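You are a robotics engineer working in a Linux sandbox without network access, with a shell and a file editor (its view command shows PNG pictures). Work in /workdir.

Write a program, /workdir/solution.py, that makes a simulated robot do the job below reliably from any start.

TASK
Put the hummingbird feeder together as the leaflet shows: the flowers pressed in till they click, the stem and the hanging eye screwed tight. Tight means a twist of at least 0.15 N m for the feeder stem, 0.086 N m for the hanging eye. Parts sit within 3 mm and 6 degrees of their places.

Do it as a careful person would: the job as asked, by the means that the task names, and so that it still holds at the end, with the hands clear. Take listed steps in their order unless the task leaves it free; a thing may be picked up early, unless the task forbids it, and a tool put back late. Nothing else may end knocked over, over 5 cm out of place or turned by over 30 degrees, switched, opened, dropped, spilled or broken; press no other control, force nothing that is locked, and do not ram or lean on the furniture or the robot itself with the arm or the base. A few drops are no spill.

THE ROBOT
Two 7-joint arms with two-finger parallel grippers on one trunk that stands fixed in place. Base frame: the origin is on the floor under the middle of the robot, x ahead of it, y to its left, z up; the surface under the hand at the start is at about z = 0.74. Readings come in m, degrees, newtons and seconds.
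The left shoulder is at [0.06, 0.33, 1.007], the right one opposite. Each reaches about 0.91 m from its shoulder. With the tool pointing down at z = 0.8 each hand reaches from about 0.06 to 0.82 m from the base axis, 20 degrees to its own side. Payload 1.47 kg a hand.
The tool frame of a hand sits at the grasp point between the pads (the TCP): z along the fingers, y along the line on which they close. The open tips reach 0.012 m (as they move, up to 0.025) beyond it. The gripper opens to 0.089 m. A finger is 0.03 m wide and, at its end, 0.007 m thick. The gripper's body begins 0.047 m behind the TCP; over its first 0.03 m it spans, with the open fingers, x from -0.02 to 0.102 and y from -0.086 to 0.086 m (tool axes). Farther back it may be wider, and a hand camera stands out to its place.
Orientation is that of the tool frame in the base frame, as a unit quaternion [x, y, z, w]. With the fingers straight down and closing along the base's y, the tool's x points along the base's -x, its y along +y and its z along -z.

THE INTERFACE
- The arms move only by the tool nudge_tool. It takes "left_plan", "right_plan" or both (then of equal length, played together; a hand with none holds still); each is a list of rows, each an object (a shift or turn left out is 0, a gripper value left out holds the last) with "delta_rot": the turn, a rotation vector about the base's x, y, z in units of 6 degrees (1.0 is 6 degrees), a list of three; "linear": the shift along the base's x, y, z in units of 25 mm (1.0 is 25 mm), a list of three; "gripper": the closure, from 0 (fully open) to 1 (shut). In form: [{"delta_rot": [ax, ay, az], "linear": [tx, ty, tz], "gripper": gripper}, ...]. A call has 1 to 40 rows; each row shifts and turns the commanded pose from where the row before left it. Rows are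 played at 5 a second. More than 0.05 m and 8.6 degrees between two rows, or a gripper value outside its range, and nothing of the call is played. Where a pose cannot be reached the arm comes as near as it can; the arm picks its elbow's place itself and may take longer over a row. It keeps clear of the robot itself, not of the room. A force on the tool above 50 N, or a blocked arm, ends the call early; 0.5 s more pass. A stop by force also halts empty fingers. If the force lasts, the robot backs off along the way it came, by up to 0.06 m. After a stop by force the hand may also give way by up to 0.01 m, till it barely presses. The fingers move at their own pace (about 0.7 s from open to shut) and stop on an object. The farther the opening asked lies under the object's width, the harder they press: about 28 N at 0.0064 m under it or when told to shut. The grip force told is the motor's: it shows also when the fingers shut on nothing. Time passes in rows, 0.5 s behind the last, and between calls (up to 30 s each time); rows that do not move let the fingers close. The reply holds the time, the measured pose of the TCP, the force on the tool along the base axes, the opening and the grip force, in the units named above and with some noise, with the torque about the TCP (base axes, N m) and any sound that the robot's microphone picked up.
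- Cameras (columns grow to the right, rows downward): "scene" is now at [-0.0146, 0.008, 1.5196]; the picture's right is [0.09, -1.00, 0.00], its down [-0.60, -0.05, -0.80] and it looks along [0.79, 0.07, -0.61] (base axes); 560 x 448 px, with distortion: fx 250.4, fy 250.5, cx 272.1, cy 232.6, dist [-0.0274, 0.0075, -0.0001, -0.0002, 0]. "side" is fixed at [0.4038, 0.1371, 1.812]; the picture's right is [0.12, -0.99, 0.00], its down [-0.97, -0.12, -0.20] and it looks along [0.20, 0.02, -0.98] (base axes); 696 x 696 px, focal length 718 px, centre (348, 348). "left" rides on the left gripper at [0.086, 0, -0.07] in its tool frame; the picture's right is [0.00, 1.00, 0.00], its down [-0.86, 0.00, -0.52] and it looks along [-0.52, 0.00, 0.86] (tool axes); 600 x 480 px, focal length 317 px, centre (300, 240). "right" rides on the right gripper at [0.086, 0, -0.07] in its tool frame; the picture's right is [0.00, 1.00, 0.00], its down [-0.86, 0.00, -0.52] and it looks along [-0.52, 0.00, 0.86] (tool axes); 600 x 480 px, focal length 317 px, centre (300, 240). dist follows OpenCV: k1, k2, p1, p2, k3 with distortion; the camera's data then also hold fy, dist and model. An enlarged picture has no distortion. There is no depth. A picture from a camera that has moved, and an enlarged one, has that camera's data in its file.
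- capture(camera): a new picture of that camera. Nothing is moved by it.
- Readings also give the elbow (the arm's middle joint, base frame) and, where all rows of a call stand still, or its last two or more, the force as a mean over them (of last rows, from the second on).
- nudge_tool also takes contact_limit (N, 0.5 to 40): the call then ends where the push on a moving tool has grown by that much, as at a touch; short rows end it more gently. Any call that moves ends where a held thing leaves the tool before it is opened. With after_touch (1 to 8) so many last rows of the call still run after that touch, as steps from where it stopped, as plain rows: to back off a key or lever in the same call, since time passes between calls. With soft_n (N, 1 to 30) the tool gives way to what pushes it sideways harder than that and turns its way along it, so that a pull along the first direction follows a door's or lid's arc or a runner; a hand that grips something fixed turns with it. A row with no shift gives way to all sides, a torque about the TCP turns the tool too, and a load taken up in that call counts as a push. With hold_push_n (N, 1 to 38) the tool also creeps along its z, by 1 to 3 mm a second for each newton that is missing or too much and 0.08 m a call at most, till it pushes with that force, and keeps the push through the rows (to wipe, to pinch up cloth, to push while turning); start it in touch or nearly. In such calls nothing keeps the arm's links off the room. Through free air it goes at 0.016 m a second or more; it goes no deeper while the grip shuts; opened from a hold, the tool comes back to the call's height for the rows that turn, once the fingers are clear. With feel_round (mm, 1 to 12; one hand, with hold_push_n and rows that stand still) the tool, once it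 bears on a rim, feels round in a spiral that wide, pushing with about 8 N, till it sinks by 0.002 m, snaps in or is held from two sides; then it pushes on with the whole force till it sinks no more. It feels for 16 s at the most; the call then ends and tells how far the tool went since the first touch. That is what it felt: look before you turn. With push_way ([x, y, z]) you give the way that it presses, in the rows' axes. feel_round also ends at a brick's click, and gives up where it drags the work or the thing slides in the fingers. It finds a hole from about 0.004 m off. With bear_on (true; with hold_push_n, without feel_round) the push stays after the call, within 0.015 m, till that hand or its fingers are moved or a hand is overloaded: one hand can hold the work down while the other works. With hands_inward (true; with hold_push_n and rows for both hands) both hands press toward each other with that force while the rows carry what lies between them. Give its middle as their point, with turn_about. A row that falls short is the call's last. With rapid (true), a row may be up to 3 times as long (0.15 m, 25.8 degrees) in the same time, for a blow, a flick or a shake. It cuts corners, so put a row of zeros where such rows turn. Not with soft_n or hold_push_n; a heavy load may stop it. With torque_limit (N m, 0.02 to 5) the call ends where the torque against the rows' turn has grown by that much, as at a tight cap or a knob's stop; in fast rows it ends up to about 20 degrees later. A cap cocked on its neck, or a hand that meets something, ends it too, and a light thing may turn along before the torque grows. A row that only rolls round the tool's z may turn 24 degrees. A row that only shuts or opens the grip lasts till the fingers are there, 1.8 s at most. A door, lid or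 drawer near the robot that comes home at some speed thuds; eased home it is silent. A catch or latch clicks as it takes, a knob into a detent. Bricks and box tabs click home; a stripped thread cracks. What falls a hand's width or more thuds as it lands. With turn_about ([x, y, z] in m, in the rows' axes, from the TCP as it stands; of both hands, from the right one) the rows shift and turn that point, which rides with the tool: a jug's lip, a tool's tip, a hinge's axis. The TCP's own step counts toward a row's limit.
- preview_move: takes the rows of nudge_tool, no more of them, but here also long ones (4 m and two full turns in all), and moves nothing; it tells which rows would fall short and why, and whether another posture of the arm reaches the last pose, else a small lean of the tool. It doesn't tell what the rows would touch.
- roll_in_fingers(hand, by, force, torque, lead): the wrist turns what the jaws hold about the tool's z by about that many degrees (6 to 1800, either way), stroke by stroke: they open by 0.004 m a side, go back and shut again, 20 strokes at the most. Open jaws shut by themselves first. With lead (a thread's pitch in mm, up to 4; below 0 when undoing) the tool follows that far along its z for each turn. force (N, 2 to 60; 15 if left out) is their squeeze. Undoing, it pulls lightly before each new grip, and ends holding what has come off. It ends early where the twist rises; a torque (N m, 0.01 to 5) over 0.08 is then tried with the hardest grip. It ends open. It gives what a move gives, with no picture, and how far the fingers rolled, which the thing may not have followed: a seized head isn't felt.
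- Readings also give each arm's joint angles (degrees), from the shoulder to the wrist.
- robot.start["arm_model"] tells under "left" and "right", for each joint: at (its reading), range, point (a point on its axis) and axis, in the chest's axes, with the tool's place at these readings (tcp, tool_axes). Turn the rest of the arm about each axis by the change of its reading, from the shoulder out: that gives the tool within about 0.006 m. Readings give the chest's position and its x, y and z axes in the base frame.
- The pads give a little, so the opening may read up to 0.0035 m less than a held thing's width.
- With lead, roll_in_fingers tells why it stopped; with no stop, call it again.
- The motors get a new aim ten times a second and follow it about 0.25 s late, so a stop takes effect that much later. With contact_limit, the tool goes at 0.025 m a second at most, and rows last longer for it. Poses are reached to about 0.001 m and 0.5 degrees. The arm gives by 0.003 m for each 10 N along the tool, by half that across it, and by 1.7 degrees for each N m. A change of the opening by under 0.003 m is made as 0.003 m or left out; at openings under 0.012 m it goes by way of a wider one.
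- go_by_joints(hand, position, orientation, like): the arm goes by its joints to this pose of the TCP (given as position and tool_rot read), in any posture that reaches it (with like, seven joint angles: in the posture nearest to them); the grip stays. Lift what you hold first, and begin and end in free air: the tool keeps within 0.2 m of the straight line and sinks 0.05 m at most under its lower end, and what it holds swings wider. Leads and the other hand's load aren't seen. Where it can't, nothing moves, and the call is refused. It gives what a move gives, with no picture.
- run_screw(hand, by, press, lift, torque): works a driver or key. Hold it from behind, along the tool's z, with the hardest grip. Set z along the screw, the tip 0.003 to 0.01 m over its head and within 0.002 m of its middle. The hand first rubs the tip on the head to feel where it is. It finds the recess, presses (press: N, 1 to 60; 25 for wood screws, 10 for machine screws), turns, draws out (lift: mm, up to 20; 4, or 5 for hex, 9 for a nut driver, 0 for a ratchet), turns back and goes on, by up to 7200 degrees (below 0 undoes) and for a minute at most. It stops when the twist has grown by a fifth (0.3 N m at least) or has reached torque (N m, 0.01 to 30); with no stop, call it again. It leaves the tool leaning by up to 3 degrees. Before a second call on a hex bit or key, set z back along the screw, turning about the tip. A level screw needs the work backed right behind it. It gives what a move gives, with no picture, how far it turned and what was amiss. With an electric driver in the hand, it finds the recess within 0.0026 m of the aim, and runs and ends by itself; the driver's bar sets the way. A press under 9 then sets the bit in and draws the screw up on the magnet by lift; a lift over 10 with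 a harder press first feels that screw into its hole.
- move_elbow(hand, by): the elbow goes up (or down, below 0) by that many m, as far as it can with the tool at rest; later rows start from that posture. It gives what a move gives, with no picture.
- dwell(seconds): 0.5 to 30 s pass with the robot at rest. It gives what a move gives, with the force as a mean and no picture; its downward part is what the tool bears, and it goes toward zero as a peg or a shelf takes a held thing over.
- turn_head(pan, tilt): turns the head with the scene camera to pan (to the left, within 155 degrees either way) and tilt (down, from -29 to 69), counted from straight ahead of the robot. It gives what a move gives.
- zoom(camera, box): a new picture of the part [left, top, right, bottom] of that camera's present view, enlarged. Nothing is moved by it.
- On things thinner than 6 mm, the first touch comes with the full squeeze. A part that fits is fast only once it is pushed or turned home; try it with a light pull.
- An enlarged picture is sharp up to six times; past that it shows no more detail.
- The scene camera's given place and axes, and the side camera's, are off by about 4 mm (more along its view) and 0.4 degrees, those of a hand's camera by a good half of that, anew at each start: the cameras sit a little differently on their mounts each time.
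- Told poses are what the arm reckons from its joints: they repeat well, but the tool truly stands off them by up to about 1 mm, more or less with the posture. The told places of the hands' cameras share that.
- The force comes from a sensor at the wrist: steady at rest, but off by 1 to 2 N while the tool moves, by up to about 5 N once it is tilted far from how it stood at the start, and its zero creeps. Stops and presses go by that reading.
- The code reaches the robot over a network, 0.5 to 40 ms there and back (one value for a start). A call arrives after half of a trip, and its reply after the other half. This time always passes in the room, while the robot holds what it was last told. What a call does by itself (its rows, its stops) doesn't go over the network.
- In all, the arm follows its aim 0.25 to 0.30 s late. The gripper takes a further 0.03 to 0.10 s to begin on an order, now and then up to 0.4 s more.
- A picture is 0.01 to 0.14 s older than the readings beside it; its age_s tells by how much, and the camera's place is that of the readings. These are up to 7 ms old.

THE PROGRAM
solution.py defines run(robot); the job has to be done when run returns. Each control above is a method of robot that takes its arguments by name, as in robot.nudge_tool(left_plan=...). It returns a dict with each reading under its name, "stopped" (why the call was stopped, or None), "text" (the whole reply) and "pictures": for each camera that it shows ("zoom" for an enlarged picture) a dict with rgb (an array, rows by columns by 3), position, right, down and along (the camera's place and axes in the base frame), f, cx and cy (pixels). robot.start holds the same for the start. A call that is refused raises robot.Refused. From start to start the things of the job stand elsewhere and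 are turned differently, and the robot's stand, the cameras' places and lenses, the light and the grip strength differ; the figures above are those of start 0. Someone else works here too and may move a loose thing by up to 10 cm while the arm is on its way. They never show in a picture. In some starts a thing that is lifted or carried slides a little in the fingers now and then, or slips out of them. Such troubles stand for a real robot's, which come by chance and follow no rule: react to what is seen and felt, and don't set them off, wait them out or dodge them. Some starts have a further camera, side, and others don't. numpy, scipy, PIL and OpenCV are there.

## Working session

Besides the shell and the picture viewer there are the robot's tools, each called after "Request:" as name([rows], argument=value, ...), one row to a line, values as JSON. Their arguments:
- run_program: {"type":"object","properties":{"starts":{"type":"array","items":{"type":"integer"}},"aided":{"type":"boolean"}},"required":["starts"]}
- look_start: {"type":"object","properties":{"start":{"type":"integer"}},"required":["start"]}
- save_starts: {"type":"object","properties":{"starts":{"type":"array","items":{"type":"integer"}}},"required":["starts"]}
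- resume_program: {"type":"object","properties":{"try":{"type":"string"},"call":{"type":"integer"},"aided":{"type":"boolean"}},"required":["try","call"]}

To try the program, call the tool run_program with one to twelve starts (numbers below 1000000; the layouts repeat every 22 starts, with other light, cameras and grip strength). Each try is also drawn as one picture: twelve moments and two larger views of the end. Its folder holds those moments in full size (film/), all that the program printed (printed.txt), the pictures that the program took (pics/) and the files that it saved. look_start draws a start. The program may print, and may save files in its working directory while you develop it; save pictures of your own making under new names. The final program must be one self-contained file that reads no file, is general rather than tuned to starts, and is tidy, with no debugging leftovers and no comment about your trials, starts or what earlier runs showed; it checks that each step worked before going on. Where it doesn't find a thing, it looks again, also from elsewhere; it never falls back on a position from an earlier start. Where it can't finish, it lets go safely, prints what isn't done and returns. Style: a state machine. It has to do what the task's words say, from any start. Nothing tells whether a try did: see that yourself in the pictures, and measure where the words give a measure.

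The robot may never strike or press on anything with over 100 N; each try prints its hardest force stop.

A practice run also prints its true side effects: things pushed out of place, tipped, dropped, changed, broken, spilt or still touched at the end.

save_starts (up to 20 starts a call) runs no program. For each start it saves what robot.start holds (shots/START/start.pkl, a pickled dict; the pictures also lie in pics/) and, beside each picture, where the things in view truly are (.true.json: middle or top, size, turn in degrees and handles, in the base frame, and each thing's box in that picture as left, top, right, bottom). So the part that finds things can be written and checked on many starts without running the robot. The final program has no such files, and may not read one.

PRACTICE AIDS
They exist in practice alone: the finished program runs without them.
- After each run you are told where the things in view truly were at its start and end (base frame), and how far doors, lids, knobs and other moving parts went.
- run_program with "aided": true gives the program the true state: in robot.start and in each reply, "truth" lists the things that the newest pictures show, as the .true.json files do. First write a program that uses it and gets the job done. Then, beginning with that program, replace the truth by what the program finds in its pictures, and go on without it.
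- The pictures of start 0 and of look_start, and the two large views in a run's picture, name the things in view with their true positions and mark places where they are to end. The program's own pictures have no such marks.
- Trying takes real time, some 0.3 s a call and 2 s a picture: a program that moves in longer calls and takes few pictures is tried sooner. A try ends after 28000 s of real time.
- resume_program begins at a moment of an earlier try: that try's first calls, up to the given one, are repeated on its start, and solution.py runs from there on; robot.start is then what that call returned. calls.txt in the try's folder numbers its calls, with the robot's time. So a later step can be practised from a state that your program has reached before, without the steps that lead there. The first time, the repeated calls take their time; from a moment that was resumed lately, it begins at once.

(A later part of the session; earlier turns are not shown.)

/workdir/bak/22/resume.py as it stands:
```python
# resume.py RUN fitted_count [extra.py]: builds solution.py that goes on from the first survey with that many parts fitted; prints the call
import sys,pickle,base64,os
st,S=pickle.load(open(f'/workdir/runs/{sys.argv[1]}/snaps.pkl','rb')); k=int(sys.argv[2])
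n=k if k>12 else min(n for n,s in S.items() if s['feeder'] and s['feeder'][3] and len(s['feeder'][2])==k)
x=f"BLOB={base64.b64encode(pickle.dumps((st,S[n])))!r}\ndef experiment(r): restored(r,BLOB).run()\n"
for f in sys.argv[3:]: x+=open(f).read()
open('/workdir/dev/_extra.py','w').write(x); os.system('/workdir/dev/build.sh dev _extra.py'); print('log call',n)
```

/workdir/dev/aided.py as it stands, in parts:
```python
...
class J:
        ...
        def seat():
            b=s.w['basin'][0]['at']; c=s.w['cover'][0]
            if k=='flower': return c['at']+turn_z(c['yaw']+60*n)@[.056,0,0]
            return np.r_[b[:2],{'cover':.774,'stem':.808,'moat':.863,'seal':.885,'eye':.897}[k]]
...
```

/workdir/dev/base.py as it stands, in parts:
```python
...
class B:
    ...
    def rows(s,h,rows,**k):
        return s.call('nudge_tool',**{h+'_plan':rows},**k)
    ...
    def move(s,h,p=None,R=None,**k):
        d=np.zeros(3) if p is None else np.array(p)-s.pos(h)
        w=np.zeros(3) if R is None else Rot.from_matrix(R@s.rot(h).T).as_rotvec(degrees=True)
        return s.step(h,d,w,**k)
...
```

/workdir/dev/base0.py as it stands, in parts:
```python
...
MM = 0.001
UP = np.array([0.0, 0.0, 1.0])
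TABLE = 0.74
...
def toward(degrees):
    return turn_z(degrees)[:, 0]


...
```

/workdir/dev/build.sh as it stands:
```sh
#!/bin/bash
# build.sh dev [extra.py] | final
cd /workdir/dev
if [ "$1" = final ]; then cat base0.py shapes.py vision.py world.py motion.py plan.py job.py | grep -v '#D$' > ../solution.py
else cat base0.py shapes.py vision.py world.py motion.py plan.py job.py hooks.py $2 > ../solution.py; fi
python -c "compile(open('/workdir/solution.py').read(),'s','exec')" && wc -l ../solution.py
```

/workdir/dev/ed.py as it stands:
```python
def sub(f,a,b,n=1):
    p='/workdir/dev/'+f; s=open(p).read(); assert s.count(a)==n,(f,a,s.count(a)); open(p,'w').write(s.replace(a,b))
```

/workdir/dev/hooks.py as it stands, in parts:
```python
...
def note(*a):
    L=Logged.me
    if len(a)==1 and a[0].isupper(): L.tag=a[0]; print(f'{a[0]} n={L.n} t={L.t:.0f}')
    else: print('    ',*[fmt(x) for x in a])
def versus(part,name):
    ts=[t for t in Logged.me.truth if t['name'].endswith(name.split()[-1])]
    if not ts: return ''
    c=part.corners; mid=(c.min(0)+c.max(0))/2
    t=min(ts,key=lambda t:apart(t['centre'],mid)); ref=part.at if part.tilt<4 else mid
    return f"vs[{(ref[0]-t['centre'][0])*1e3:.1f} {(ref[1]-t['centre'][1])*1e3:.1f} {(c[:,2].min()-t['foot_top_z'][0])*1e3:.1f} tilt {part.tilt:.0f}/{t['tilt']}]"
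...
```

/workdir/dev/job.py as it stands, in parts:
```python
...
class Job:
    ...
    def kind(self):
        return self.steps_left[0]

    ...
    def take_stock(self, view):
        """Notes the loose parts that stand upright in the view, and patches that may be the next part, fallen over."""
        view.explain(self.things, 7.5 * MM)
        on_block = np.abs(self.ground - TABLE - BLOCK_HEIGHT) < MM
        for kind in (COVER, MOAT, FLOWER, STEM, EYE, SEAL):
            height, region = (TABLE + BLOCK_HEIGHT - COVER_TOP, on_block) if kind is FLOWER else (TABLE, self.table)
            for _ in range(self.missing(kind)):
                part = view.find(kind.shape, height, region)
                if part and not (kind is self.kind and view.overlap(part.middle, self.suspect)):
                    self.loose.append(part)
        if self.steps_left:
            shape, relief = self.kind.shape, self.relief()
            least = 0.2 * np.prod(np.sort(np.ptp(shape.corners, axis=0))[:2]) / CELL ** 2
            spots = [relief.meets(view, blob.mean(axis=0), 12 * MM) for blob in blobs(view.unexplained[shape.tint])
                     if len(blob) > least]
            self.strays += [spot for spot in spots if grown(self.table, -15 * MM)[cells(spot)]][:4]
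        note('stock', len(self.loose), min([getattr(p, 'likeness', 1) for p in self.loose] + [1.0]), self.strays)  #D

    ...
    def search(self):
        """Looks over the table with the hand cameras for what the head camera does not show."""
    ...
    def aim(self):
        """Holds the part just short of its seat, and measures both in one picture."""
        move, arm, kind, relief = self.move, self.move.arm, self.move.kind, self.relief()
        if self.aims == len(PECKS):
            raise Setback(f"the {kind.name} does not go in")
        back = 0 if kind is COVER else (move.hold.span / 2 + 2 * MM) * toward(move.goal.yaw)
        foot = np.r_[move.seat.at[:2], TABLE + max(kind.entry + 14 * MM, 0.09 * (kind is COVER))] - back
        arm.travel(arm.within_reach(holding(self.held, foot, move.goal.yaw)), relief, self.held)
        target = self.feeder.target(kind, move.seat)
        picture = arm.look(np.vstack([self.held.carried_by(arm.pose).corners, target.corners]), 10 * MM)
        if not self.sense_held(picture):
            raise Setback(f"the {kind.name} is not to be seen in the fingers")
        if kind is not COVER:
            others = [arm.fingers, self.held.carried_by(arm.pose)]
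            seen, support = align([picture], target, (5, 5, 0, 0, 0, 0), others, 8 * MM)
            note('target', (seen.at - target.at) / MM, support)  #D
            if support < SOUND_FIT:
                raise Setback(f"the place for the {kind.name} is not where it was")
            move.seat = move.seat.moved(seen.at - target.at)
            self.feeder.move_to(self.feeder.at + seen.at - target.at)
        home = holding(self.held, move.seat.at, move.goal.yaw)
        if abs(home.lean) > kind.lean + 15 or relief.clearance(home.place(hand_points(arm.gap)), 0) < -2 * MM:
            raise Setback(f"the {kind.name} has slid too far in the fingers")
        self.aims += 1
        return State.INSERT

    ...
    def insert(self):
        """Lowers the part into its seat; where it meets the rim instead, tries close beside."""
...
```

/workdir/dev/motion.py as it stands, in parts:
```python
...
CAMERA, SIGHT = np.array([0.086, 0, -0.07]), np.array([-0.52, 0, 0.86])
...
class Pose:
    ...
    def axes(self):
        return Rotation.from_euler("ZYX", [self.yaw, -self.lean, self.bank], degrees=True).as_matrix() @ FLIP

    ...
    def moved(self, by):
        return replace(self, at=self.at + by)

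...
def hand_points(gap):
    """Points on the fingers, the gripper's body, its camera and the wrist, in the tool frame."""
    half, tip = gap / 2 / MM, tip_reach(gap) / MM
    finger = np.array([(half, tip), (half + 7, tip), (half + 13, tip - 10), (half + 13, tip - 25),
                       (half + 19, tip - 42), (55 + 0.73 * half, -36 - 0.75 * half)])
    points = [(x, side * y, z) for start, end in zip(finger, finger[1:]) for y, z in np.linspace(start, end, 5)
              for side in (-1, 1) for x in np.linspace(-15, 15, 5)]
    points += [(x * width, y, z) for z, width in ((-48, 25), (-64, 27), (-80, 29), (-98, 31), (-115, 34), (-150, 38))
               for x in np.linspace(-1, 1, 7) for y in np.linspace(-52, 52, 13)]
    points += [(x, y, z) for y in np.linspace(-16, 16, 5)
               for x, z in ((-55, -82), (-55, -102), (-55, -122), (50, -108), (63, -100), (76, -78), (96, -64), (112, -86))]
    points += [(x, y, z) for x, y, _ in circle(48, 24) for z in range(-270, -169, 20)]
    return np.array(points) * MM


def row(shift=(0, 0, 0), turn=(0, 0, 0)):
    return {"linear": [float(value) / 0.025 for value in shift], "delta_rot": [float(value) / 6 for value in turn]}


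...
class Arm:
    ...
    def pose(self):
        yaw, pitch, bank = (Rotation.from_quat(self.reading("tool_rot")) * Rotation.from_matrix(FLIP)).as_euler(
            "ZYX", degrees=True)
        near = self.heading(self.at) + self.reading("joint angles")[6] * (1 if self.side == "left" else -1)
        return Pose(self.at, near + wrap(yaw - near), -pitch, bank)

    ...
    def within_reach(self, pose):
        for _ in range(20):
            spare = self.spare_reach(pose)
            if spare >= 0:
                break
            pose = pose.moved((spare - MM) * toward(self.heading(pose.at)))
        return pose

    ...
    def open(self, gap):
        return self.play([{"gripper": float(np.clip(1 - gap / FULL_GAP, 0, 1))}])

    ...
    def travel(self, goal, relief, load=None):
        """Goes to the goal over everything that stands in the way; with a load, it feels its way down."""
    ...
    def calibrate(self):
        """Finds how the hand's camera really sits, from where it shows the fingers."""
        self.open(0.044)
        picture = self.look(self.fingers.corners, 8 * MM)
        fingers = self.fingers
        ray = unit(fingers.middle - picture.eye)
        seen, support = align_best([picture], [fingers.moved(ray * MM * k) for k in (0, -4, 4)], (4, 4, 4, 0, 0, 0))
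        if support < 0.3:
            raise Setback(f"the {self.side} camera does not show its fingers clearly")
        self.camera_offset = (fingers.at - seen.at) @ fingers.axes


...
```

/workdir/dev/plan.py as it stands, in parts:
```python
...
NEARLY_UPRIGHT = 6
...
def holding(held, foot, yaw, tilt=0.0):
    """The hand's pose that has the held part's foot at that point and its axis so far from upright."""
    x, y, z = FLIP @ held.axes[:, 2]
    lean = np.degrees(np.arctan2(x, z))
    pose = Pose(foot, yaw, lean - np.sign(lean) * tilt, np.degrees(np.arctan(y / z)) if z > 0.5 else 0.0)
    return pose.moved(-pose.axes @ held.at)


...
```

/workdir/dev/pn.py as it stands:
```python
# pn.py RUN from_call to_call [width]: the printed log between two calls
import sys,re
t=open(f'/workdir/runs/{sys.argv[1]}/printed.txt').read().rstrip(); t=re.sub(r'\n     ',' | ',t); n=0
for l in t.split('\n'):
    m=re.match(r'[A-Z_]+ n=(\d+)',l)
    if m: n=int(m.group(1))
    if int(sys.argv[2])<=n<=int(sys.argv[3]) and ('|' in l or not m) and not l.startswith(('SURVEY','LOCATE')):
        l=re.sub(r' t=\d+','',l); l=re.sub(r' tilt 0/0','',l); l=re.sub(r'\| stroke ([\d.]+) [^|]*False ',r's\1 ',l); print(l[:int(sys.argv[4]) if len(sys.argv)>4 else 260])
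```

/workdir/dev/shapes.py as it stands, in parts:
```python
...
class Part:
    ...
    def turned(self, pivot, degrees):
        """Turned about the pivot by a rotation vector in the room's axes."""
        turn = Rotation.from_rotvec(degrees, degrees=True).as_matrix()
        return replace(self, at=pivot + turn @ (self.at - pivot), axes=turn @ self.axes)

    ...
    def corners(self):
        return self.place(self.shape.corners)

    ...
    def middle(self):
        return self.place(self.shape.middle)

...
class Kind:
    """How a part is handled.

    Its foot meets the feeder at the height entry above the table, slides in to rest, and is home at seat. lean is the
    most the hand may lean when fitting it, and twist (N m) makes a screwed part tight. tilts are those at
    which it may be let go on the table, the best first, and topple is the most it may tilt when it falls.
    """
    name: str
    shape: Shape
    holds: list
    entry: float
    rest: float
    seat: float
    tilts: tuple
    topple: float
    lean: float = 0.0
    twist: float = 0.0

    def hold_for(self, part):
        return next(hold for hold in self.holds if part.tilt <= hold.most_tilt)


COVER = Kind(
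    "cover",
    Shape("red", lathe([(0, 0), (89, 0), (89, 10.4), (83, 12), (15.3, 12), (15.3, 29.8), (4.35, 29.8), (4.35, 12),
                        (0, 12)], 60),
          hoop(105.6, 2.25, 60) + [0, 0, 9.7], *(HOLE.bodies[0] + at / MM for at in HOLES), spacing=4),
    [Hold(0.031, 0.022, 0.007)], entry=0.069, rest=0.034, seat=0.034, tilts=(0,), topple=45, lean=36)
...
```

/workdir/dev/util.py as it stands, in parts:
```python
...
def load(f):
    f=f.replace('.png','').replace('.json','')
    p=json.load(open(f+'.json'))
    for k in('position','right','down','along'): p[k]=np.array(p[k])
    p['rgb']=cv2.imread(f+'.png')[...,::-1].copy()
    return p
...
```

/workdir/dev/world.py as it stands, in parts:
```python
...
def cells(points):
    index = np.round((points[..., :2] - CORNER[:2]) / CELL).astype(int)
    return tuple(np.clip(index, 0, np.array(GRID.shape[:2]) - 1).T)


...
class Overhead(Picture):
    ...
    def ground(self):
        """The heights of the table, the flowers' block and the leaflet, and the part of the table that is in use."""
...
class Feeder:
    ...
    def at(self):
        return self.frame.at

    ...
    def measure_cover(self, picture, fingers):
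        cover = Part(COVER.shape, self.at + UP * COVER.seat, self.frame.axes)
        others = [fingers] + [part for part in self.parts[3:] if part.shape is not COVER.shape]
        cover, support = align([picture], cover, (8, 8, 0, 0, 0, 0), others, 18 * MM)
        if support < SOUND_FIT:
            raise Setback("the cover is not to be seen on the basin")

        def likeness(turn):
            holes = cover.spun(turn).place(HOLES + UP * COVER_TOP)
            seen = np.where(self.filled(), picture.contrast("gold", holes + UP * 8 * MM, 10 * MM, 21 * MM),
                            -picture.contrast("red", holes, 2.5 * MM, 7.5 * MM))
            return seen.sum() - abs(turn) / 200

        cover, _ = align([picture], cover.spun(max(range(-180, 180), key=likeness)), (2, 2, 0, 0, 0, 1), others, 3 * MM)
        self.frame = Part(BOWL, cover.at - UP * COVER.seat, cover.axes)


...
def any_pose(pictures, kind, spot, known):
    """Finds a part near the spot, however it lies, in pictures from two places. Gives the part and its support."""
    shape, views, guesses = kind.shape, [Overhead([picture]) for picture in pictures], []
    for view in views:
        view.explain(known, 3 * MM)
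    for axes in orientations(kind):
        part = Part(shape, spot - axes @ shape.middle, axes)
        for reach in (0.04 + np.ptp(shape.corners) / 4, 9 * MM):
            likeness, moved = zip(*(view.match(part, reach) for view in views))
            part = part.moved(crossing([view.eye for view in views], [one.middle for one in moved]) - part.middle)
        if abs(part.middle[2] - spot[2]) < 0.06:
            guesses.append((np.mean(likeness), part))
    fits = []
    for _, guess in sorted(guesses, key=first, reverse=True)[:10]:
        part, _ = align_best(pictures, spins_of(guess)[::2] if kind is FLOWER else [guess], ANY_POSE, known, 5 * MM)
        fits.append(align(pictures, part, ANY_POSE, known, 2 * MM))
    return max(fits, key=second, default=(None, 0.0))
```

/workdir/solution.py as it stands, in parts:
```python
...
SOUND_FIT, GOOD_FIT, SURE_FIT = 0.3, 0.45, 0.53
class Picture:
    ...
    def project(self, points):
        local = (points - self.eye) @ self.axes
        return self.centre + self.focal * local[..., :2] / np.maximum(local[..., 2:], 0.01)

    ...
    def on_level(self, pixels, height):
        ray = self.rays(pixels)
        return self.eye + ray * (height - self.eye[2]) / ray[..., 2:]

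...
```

View /workdir/v/m.png

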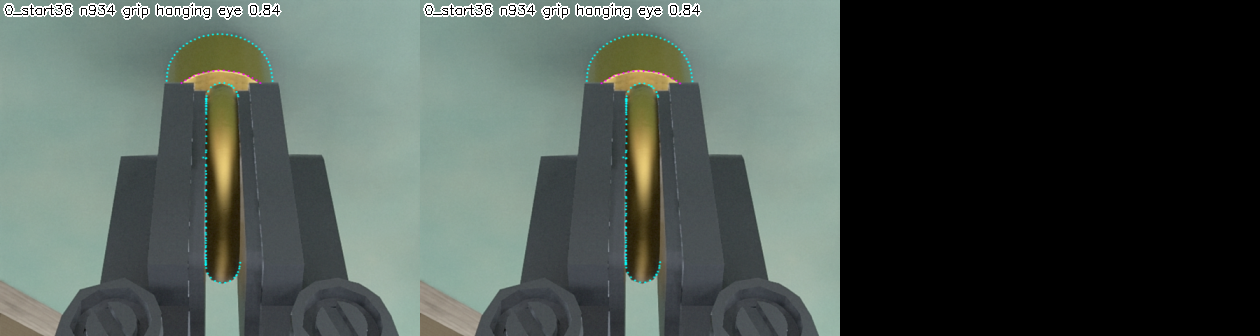

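```bash
cd /workdir && grep -h "^ *study" runs/040*/printed.txt | python -c "
import sys,re,numpy as np
z=[]
for l in sys.stdin:
    m=re.search(r'\] ([\d.]+) .*vs\[(\S+) (\S+) (\S+) tilt (\d+)/(\d+)',l)
    if m and float(m.group(1))>.45 and abs(float(m.group(2)))<15 and abs(float(m.group(3)))<15: z.append(float(m.group(4)))
z=np.array(z); print(len(z),np.percentile(z,[2,10,25,50,75,90,98]))
"; cat dev/resume.py dev/x3.py dev/ed.py; python - <<'E'
import pickle
st,sn=pickle.load(open('/workdir/runs/040_start36/snaps.pkl','rb')); print(sorted(sn))
E
```

```text
111 [-4.68  0.3   1.    4.1  10.6  13.   14.6 ]
# resume.py RUN fitted_count|survey_call [extra.py]: builds solution.py that goes on from that survey; prints the call
import sys,pickle,base64,os
st,S=pickle.load(open(f'/workdir/runs/{sys.argv[1]}/snaps.pkl','rb')); k=int(sys.argv[2])
n=k if k>12 else min(n for n,s in S.items() if s['feeder'] and s['feeder'][3] and len(s['feeder'][2])==k)
x=f"BLOB={base64.b64encode(pickle.dumps((st,S[n])))!r}\ndef experiment(r): restored(r,BLOB).run()\n"
for f in sys.argv[3:]: x+=open(f).read()
open('/workdir/dev/_extra.py','w').write(x); os.system('/workdir/dev/build.sh dev _extra.py')
L=pickle.load(open(f'/workdir/runs/{sys.argv[1]}/log.pkl','rb')); C=open(f'/workdir/runs/{sys.argv[1]}/calls.txt').read().split('\n')
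e=[e for e in L if e['n']<=n and e['call']=='nudge_tool'][-1]
print('log call',n,e['t'],[c for c in C if 'nudge' in c and abs(float(c.split()[1])-e['t'])<.3])

_cf=Job.count_fitted
def cf(j,seat):
    _cf(j,seat); raise SystemExit
Job.count_fitted=cf
def sub(f,a,b,n=1):
    p='/workdir/dev/'+f; s=open(p).read(); assert s.count(a)==n,(f,a,s.count(a)); open(p,'w').write(s.replace(a,b))
[2, 13, 43, 73, 103, 140, 168, 196, 225, 247, 268, 274, 295, 309, 333, 339, 362, 452, 474, 480, 512, 518, 545, 551, 579, 585, 609, 615, 640, 646, 672, 697, 703, 732, 753, 759, 769, 774, 803, 831, 853, 859, 869, 874, 887, 914, 1114, 1121, 1192]
```

```bash
cd /workdir && grep -h "^ *study" runs/04*/printed.txt runs/03[3-9]*/printed.txt | python -c "
import sys,re,numpy as np
z=[]
for l in sys.stdin:
    m=re.search(r'\] ([\d.]+) .*vs\[(\S+) (\S+) (\S+) tilt (\d+)/(\d+)',l)
    if m and float(m.group(1))>.45 and abs(float(m.group(2)))<15 and abs(float(m.group(3)))<15 and int(m.group(6)) in(0,180) and abs(int(m.group(5))-int(m.group(6)))<6: z.append((float(m.group(4)),int(m.group(5))-int(m.group(6))))
z=np.array(z); print(len(z),np.percentile(z,[2,10,25,50,75,90,98],axis=0).T)
"
```

```text
48 [[-0.3    0.24   0.6    0.9    1.325  1.83   2.142]
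 [-1.    -1.     0.     0.     1.     1.     3.   ]]
```

```bash
cd /workdir && python - <<'E'
import sys; sys.path.insert(0,'dev')
from ed import sub
sub('world.py','''    return max(fits, key=second, default=(None, 0.0))
''','''    return max(fits, key=second, default=(None, 0.0))


def grounded(part, ground, eye):
    """A part that seems to rest on the ground, give or take a little, is put exactly on it along the line of sight."""
    level, ray = ground[cells(part.middle)], part.middle - eye
    if abs(part.corners[:, 2].min() - level) > 4 * MM:
        return part
    if part.tilt < 3:
        part = part.turned(part.middle, np.degrees(np.cross(part.axes[:, 2], UP)))
    return part.moved(ray * (level - part.corners[:, 2].min()) / ray[2])
''')
sub('job.py','''        self.loose.append(part)
        self.suspect = None if part.tilt < NEARLY_UPRIGHT else part.middle
''','''        self.loose.append(grounded(part, self.ground, (pictures[0].eye + pictures[1].eye) / 2))
        note('grounded', versus(self.loose[-1], kind.name))  #D
        self.suspect = None if part.tilt < NEARLY_UPRIGHT else part.middle
''')
sub('job.py','''        back = 0 if kind is COVER else (move.hold.span / 2 + 2 * MM) * toward(move.goal.yaw)
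        foot = np.r_[move.seat.at[:2], TABLE + max(kind.entry + 14 * MM, 0.09 * (kind is COVER))] - back
        arm.travel(arm.within_reach(holding(self.held, foot, move.goal.yaw)), relief, self.held)
        target = self.feeder.target(kind, move.seat)
''','''        target = self.feeder.target(kind, move.seat)
        foot = np.r_[move.seat.at[:2], TABLE + max(kind.entry + 14 * MM, 0.09 * (kind is COVER))]
        if kind is not COVER:
            sight = move.goal.axes @ SIGHT
            hides = max(0, sight @ toward(move.goal.yaw) / sight[2] * (target.middle[2] - foot[2]))
            foot -= (move.hold.span / 2 + 2 * MM + hides) * toward(move.goal.yaw)
        arm.travel(arm.within_reach(holding(self.held, foot, move.goal.yaw)), relief, self.held)
''')
E
python dev/resume.py 040_start36 480 dev/x3.py
```

```text
1815 ../solution.py
log call 480 718.6 ['479 718.6 s nudge_tool']
```

Request:
resume_program(try="040_start36", call=479, aided=true)

```text
start 36: the program ran to its end; ended at 765 s after 33 calls; force stops 0; side effects: none; picture: runs/041_start36/film.png
truly, at the start (base frame, m): feeder basin middle [0.646, 0.142, 0.778], turned -73.0 degrees; feeder cover middle [0.659, 0.409, 0.755], turned -103.0 degrees; ant moat middle [0.802, -0.086, 0.753], turned -85.0 degrees; moat seal middle [0.751, -0.205, 0.744], turned -126.0 degrees; feeder flower middle [0.609, -0.044, 0.757], turned -107.0 degrees; feeder flower middle [0.591, -0.105, 0.757], turned -107.0 degrees; feeder flower middle [0.573, -0.167, 0.757], turned -107.0 degrees; feeder flower middle [0.67, -0.062, 0.757], turned -107.0 degrees; feeder flower middle [0.652, -0.123, 0.757], turned -107.0 degrees; feeder flower middle [0.634, -0.185, 0.757], turned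 -107.0 degrees; feeder stem middle [0.802, -0.002, 0.791], turned -59.0 degrees; hanging eye middle [0.817, -0.183, 0.764], turned -74.0 degrees; flower block middle [0.621, -0.114, 0.749], turned -107.0 degrees
truly, at the end (base frame, m): feeder basin middle [0.68, 0.291, 0.778], turned 172.0 degrees; feeder cover middle [0.681, 0.291, 0.789], turned 116.0 degrees; ant moat middle [0.681, 0.29, 0.876], turned -70.0 degrees; moat seal middle [0.751, -0.205, 0.744], turned -126.0 degrees; feeder flower middle [0.649, 0.244, 0.785], turned 155.0 degrees; feeder flower middle [0.712, 0.337, 0.785], turned 158.0 degrees; feeder flower middle [0.656, 0.341, 0.785], turned -157.0 degrees; feeder flower middle [0.705, 0.24, 0.785], turned 128.0 degrees; feeder flower middle [0.625, 0.295, 0.785], turned 169.0 degrees; feeder flower middle [0.736, 0.287, 0.785], turned 122.0 degrees; feeder stem middle [0.68, 0.291, 0.855], turned 39.0 degrees; hanging eye middle [0.817, -0.183, 0.764], turned -74.0 degrees; feeder leaflet middle [1.005, 0.082, 0.873], turned -107.0 degrees; flower block middle [0.622, -0.114, 0.749], turned -107.0 degrees
```

```bash
cd /workdir && python dev/pn.py 041_start36 0 100 220; mkdir -p bak/41 && cp dev/{base0,shapes,vision,world,motion,plan,job,hooks}.py bak/41/; dev/build.sh final; awk 'length>120{print FILENAME":"FNR": "$0}' dev/{base0,shapes,vision,world,motion,plan,job}.py | grep -v '#D$'; python -m pyflakes solution.py 2>&1 | head; which pylint flake8 pycodestyle
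```

```text
CHOOSE n=5 | move ant moat left <[0.8360 -0.0342 0.7791] y-25 l44> <[0.6773 0.2910 0.9021] y-4 l44> True 0.000
APPROACH n=6 | look [1.30 -2.54 0.00] 0.899 vs[-0.7 0.4 -0.0]
GRIP n=9 | gap 0.056 [27.80] [0.000 0.100 0.100] | gripped [-23.78 -0.31 30.68] 0.799 vs[-0.6 0.3 -0.0] | bias [0.37 -0.00 -0.35]
AIM n=18 | held [-0.11 0.33 -0.10] 0.788 | held is vs[-1.0 0.1 -0.1] | target [-1.99 -0.20 0.00] 0.587
INSERT n=21 | down [0.000 0.000 0.000] -0.104 [-0.10 0.20 0.50] True None
CHECK n=31 | feeder [0.6807 0.2905 0.7400] -6.6 vs[0.7 -0.5 -0.0] | check [-0.54 -0.29 0.30] 0.818
1692 ../solution.py
dev/world.py:103:         return likeness, part.moved(self.on_level(self.project(part.middle) + shift - reach, part.middle[2]) - part.middle)
dev/motion.py:70:                for x, z in ((-55, -82), (-55, -102), (-55, -122), (50, -108), (63, -100), (76, -78), (96, -64), (112, -86))]
dev/motion.py:178:                 rows.append(row(pose.at - last.at, Rotation.from_matrix(pose.axes @ last.axes.T).as_rotvec(degrees=True)))
python3.13: No module named pyflakeswhich: no pylint in (/usr/local/sbin:/usr/local/bin:/usr/sbin:/usr/bin:/sbin:/bin)
which: no flake8 in (/usr/local/sbin:/usr/local/bin:/usr/sbin:/usr/bin:/sbin:/bin)
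which: no pycodestyle in (/usr/local/sbin:/usr/local/bin:/usr/sbin:/usr/bin:/sbin:/bin)
```

```bash
cd /workdir && python - <<'E'
import sys; sys.path.insert(0,'dev')
from ed import sub
sub('world.py','''        return likeness, part.moved(self.on_level(self.project(part.middle) + shift - reach, part.middle[2]) - part.middle)
''','''        middle = self.on_level(self.project(part.middle) + shift - reach, part.middle[2])
        return likeness, part.moved(middle - part.middle)
''')
sub('motion.py','''    points += [(x, y, z) for y in np.linspace(-16, 16, 5)
               for x, z in ((-55, -82), (-55, -102), (-55, -122), (50, -108), (63, -100), (76, -78), (96, -64), (112, -86))]
''','''    mounts = ((-55, -82), (-55, -102), (-55, -122), (50, -108), (63, -100), (76, -78), (96, -64), (112, -86))
    points += [(x, y, z) for x, z in mounts for y in np.linspace(-16, 16, 5)]
''')
sub('motion.py','''                rows.append(row(pose.at - last.at, Rotation.from_matrix(pose.axes @ last.axes.T).as_rotvec(degrees=True)))
''','''                turn = Rotation.from_matrix(pose.axes @ last.axes.T).as_rotvec(degrees=True)
                rows.append(row(pose.at - last.at, turn))
''')
sub('motion.py','        if support < 0.3:\n','        if support < SOUND_FIT:\n')
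sub('shapes.py','''    most the hand may lean when fitting it, and twist (N m) makes a screwed part tight. tilts are those at
    which it may be let go on the table, the best first, and topple is the most it may tilt when it falls.''','''    most the hand may lean when fitting it, and twist (N m) makes a screwed part tight. tilts are those at which it may
    be let go on the table, the best first, and topple is the most it may tilt when it falls.''')
E
dev/build.sh final; awk 'length>120{print FILENAME":"FNR": "$0}' solution.py
python - <<'E'
import ast,re,collections
src=open('/workdir/solution.py').read(); t=ast.parse(src)
words=collections.Counter(re.findall(r'[A-Za-z_]\w*',src))
names=set()
for n in ast.walk(t):
    if isinstance(n,(ast.FunctionDef,ast.ClassDef)): names.add(n.name)
    elif isinstance(n,ast.Name) and isinstance(n.ctx,ast.Store): names.add(n.id)
    elif isinstance(n,ast.Attribute) and isinstance(n.ctx,ast.Store): names.add(n.attr)
    elif isinstance(n,ast.alias): names.add(n.asname or n.name)
    elif isinstance(n,ast.arg): names.add(n.arg)
print('once',[n for n in names if words[n]<2])
for f in ast.walk(t):
    if isinstance(f,ast.FunctionDef):
        st={n.id for n in ast.walk(f) if isinstance(n,ast.Name) and isinstance(n.ctx,ast.Store)}|{a.arg for a in f.args.args}
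        ld={n.id for n in ast.walk(f) if isinstance(n,ast.Name) and isinstance(n.ctx,ast.Load)}
        if st-ld-{'_','self'}: print(f.name,st-ld-{'_','self'})
at_st={n.attr for n in ast.walk(t) if isinstance(n,ast.Attribute) and isinstance(n.ctx,ast.Store)}
at_ld={n.attr for n in ast.walk(t) if isinstance(n,ast.Attribute) and isinstance(n.ctx,ast.Load)}
print('attrs',at_st-at_ld); print([l for l in src.split('\n') if re.search(r'note\(|versus|truth|#D|open\(["\']',l)])
print([l for l in src.split('\n') if '#' in l and '# ---' not in l])
E
```

```text
1694 ../solution.py
once ['check', 'choose', 'approach', 'screw', 'release', 'press', 'draw', 'locate', 'survey', 'study', 'nudge', 'insert']
explain {'mask'}
attrs set()
[]
[]
```

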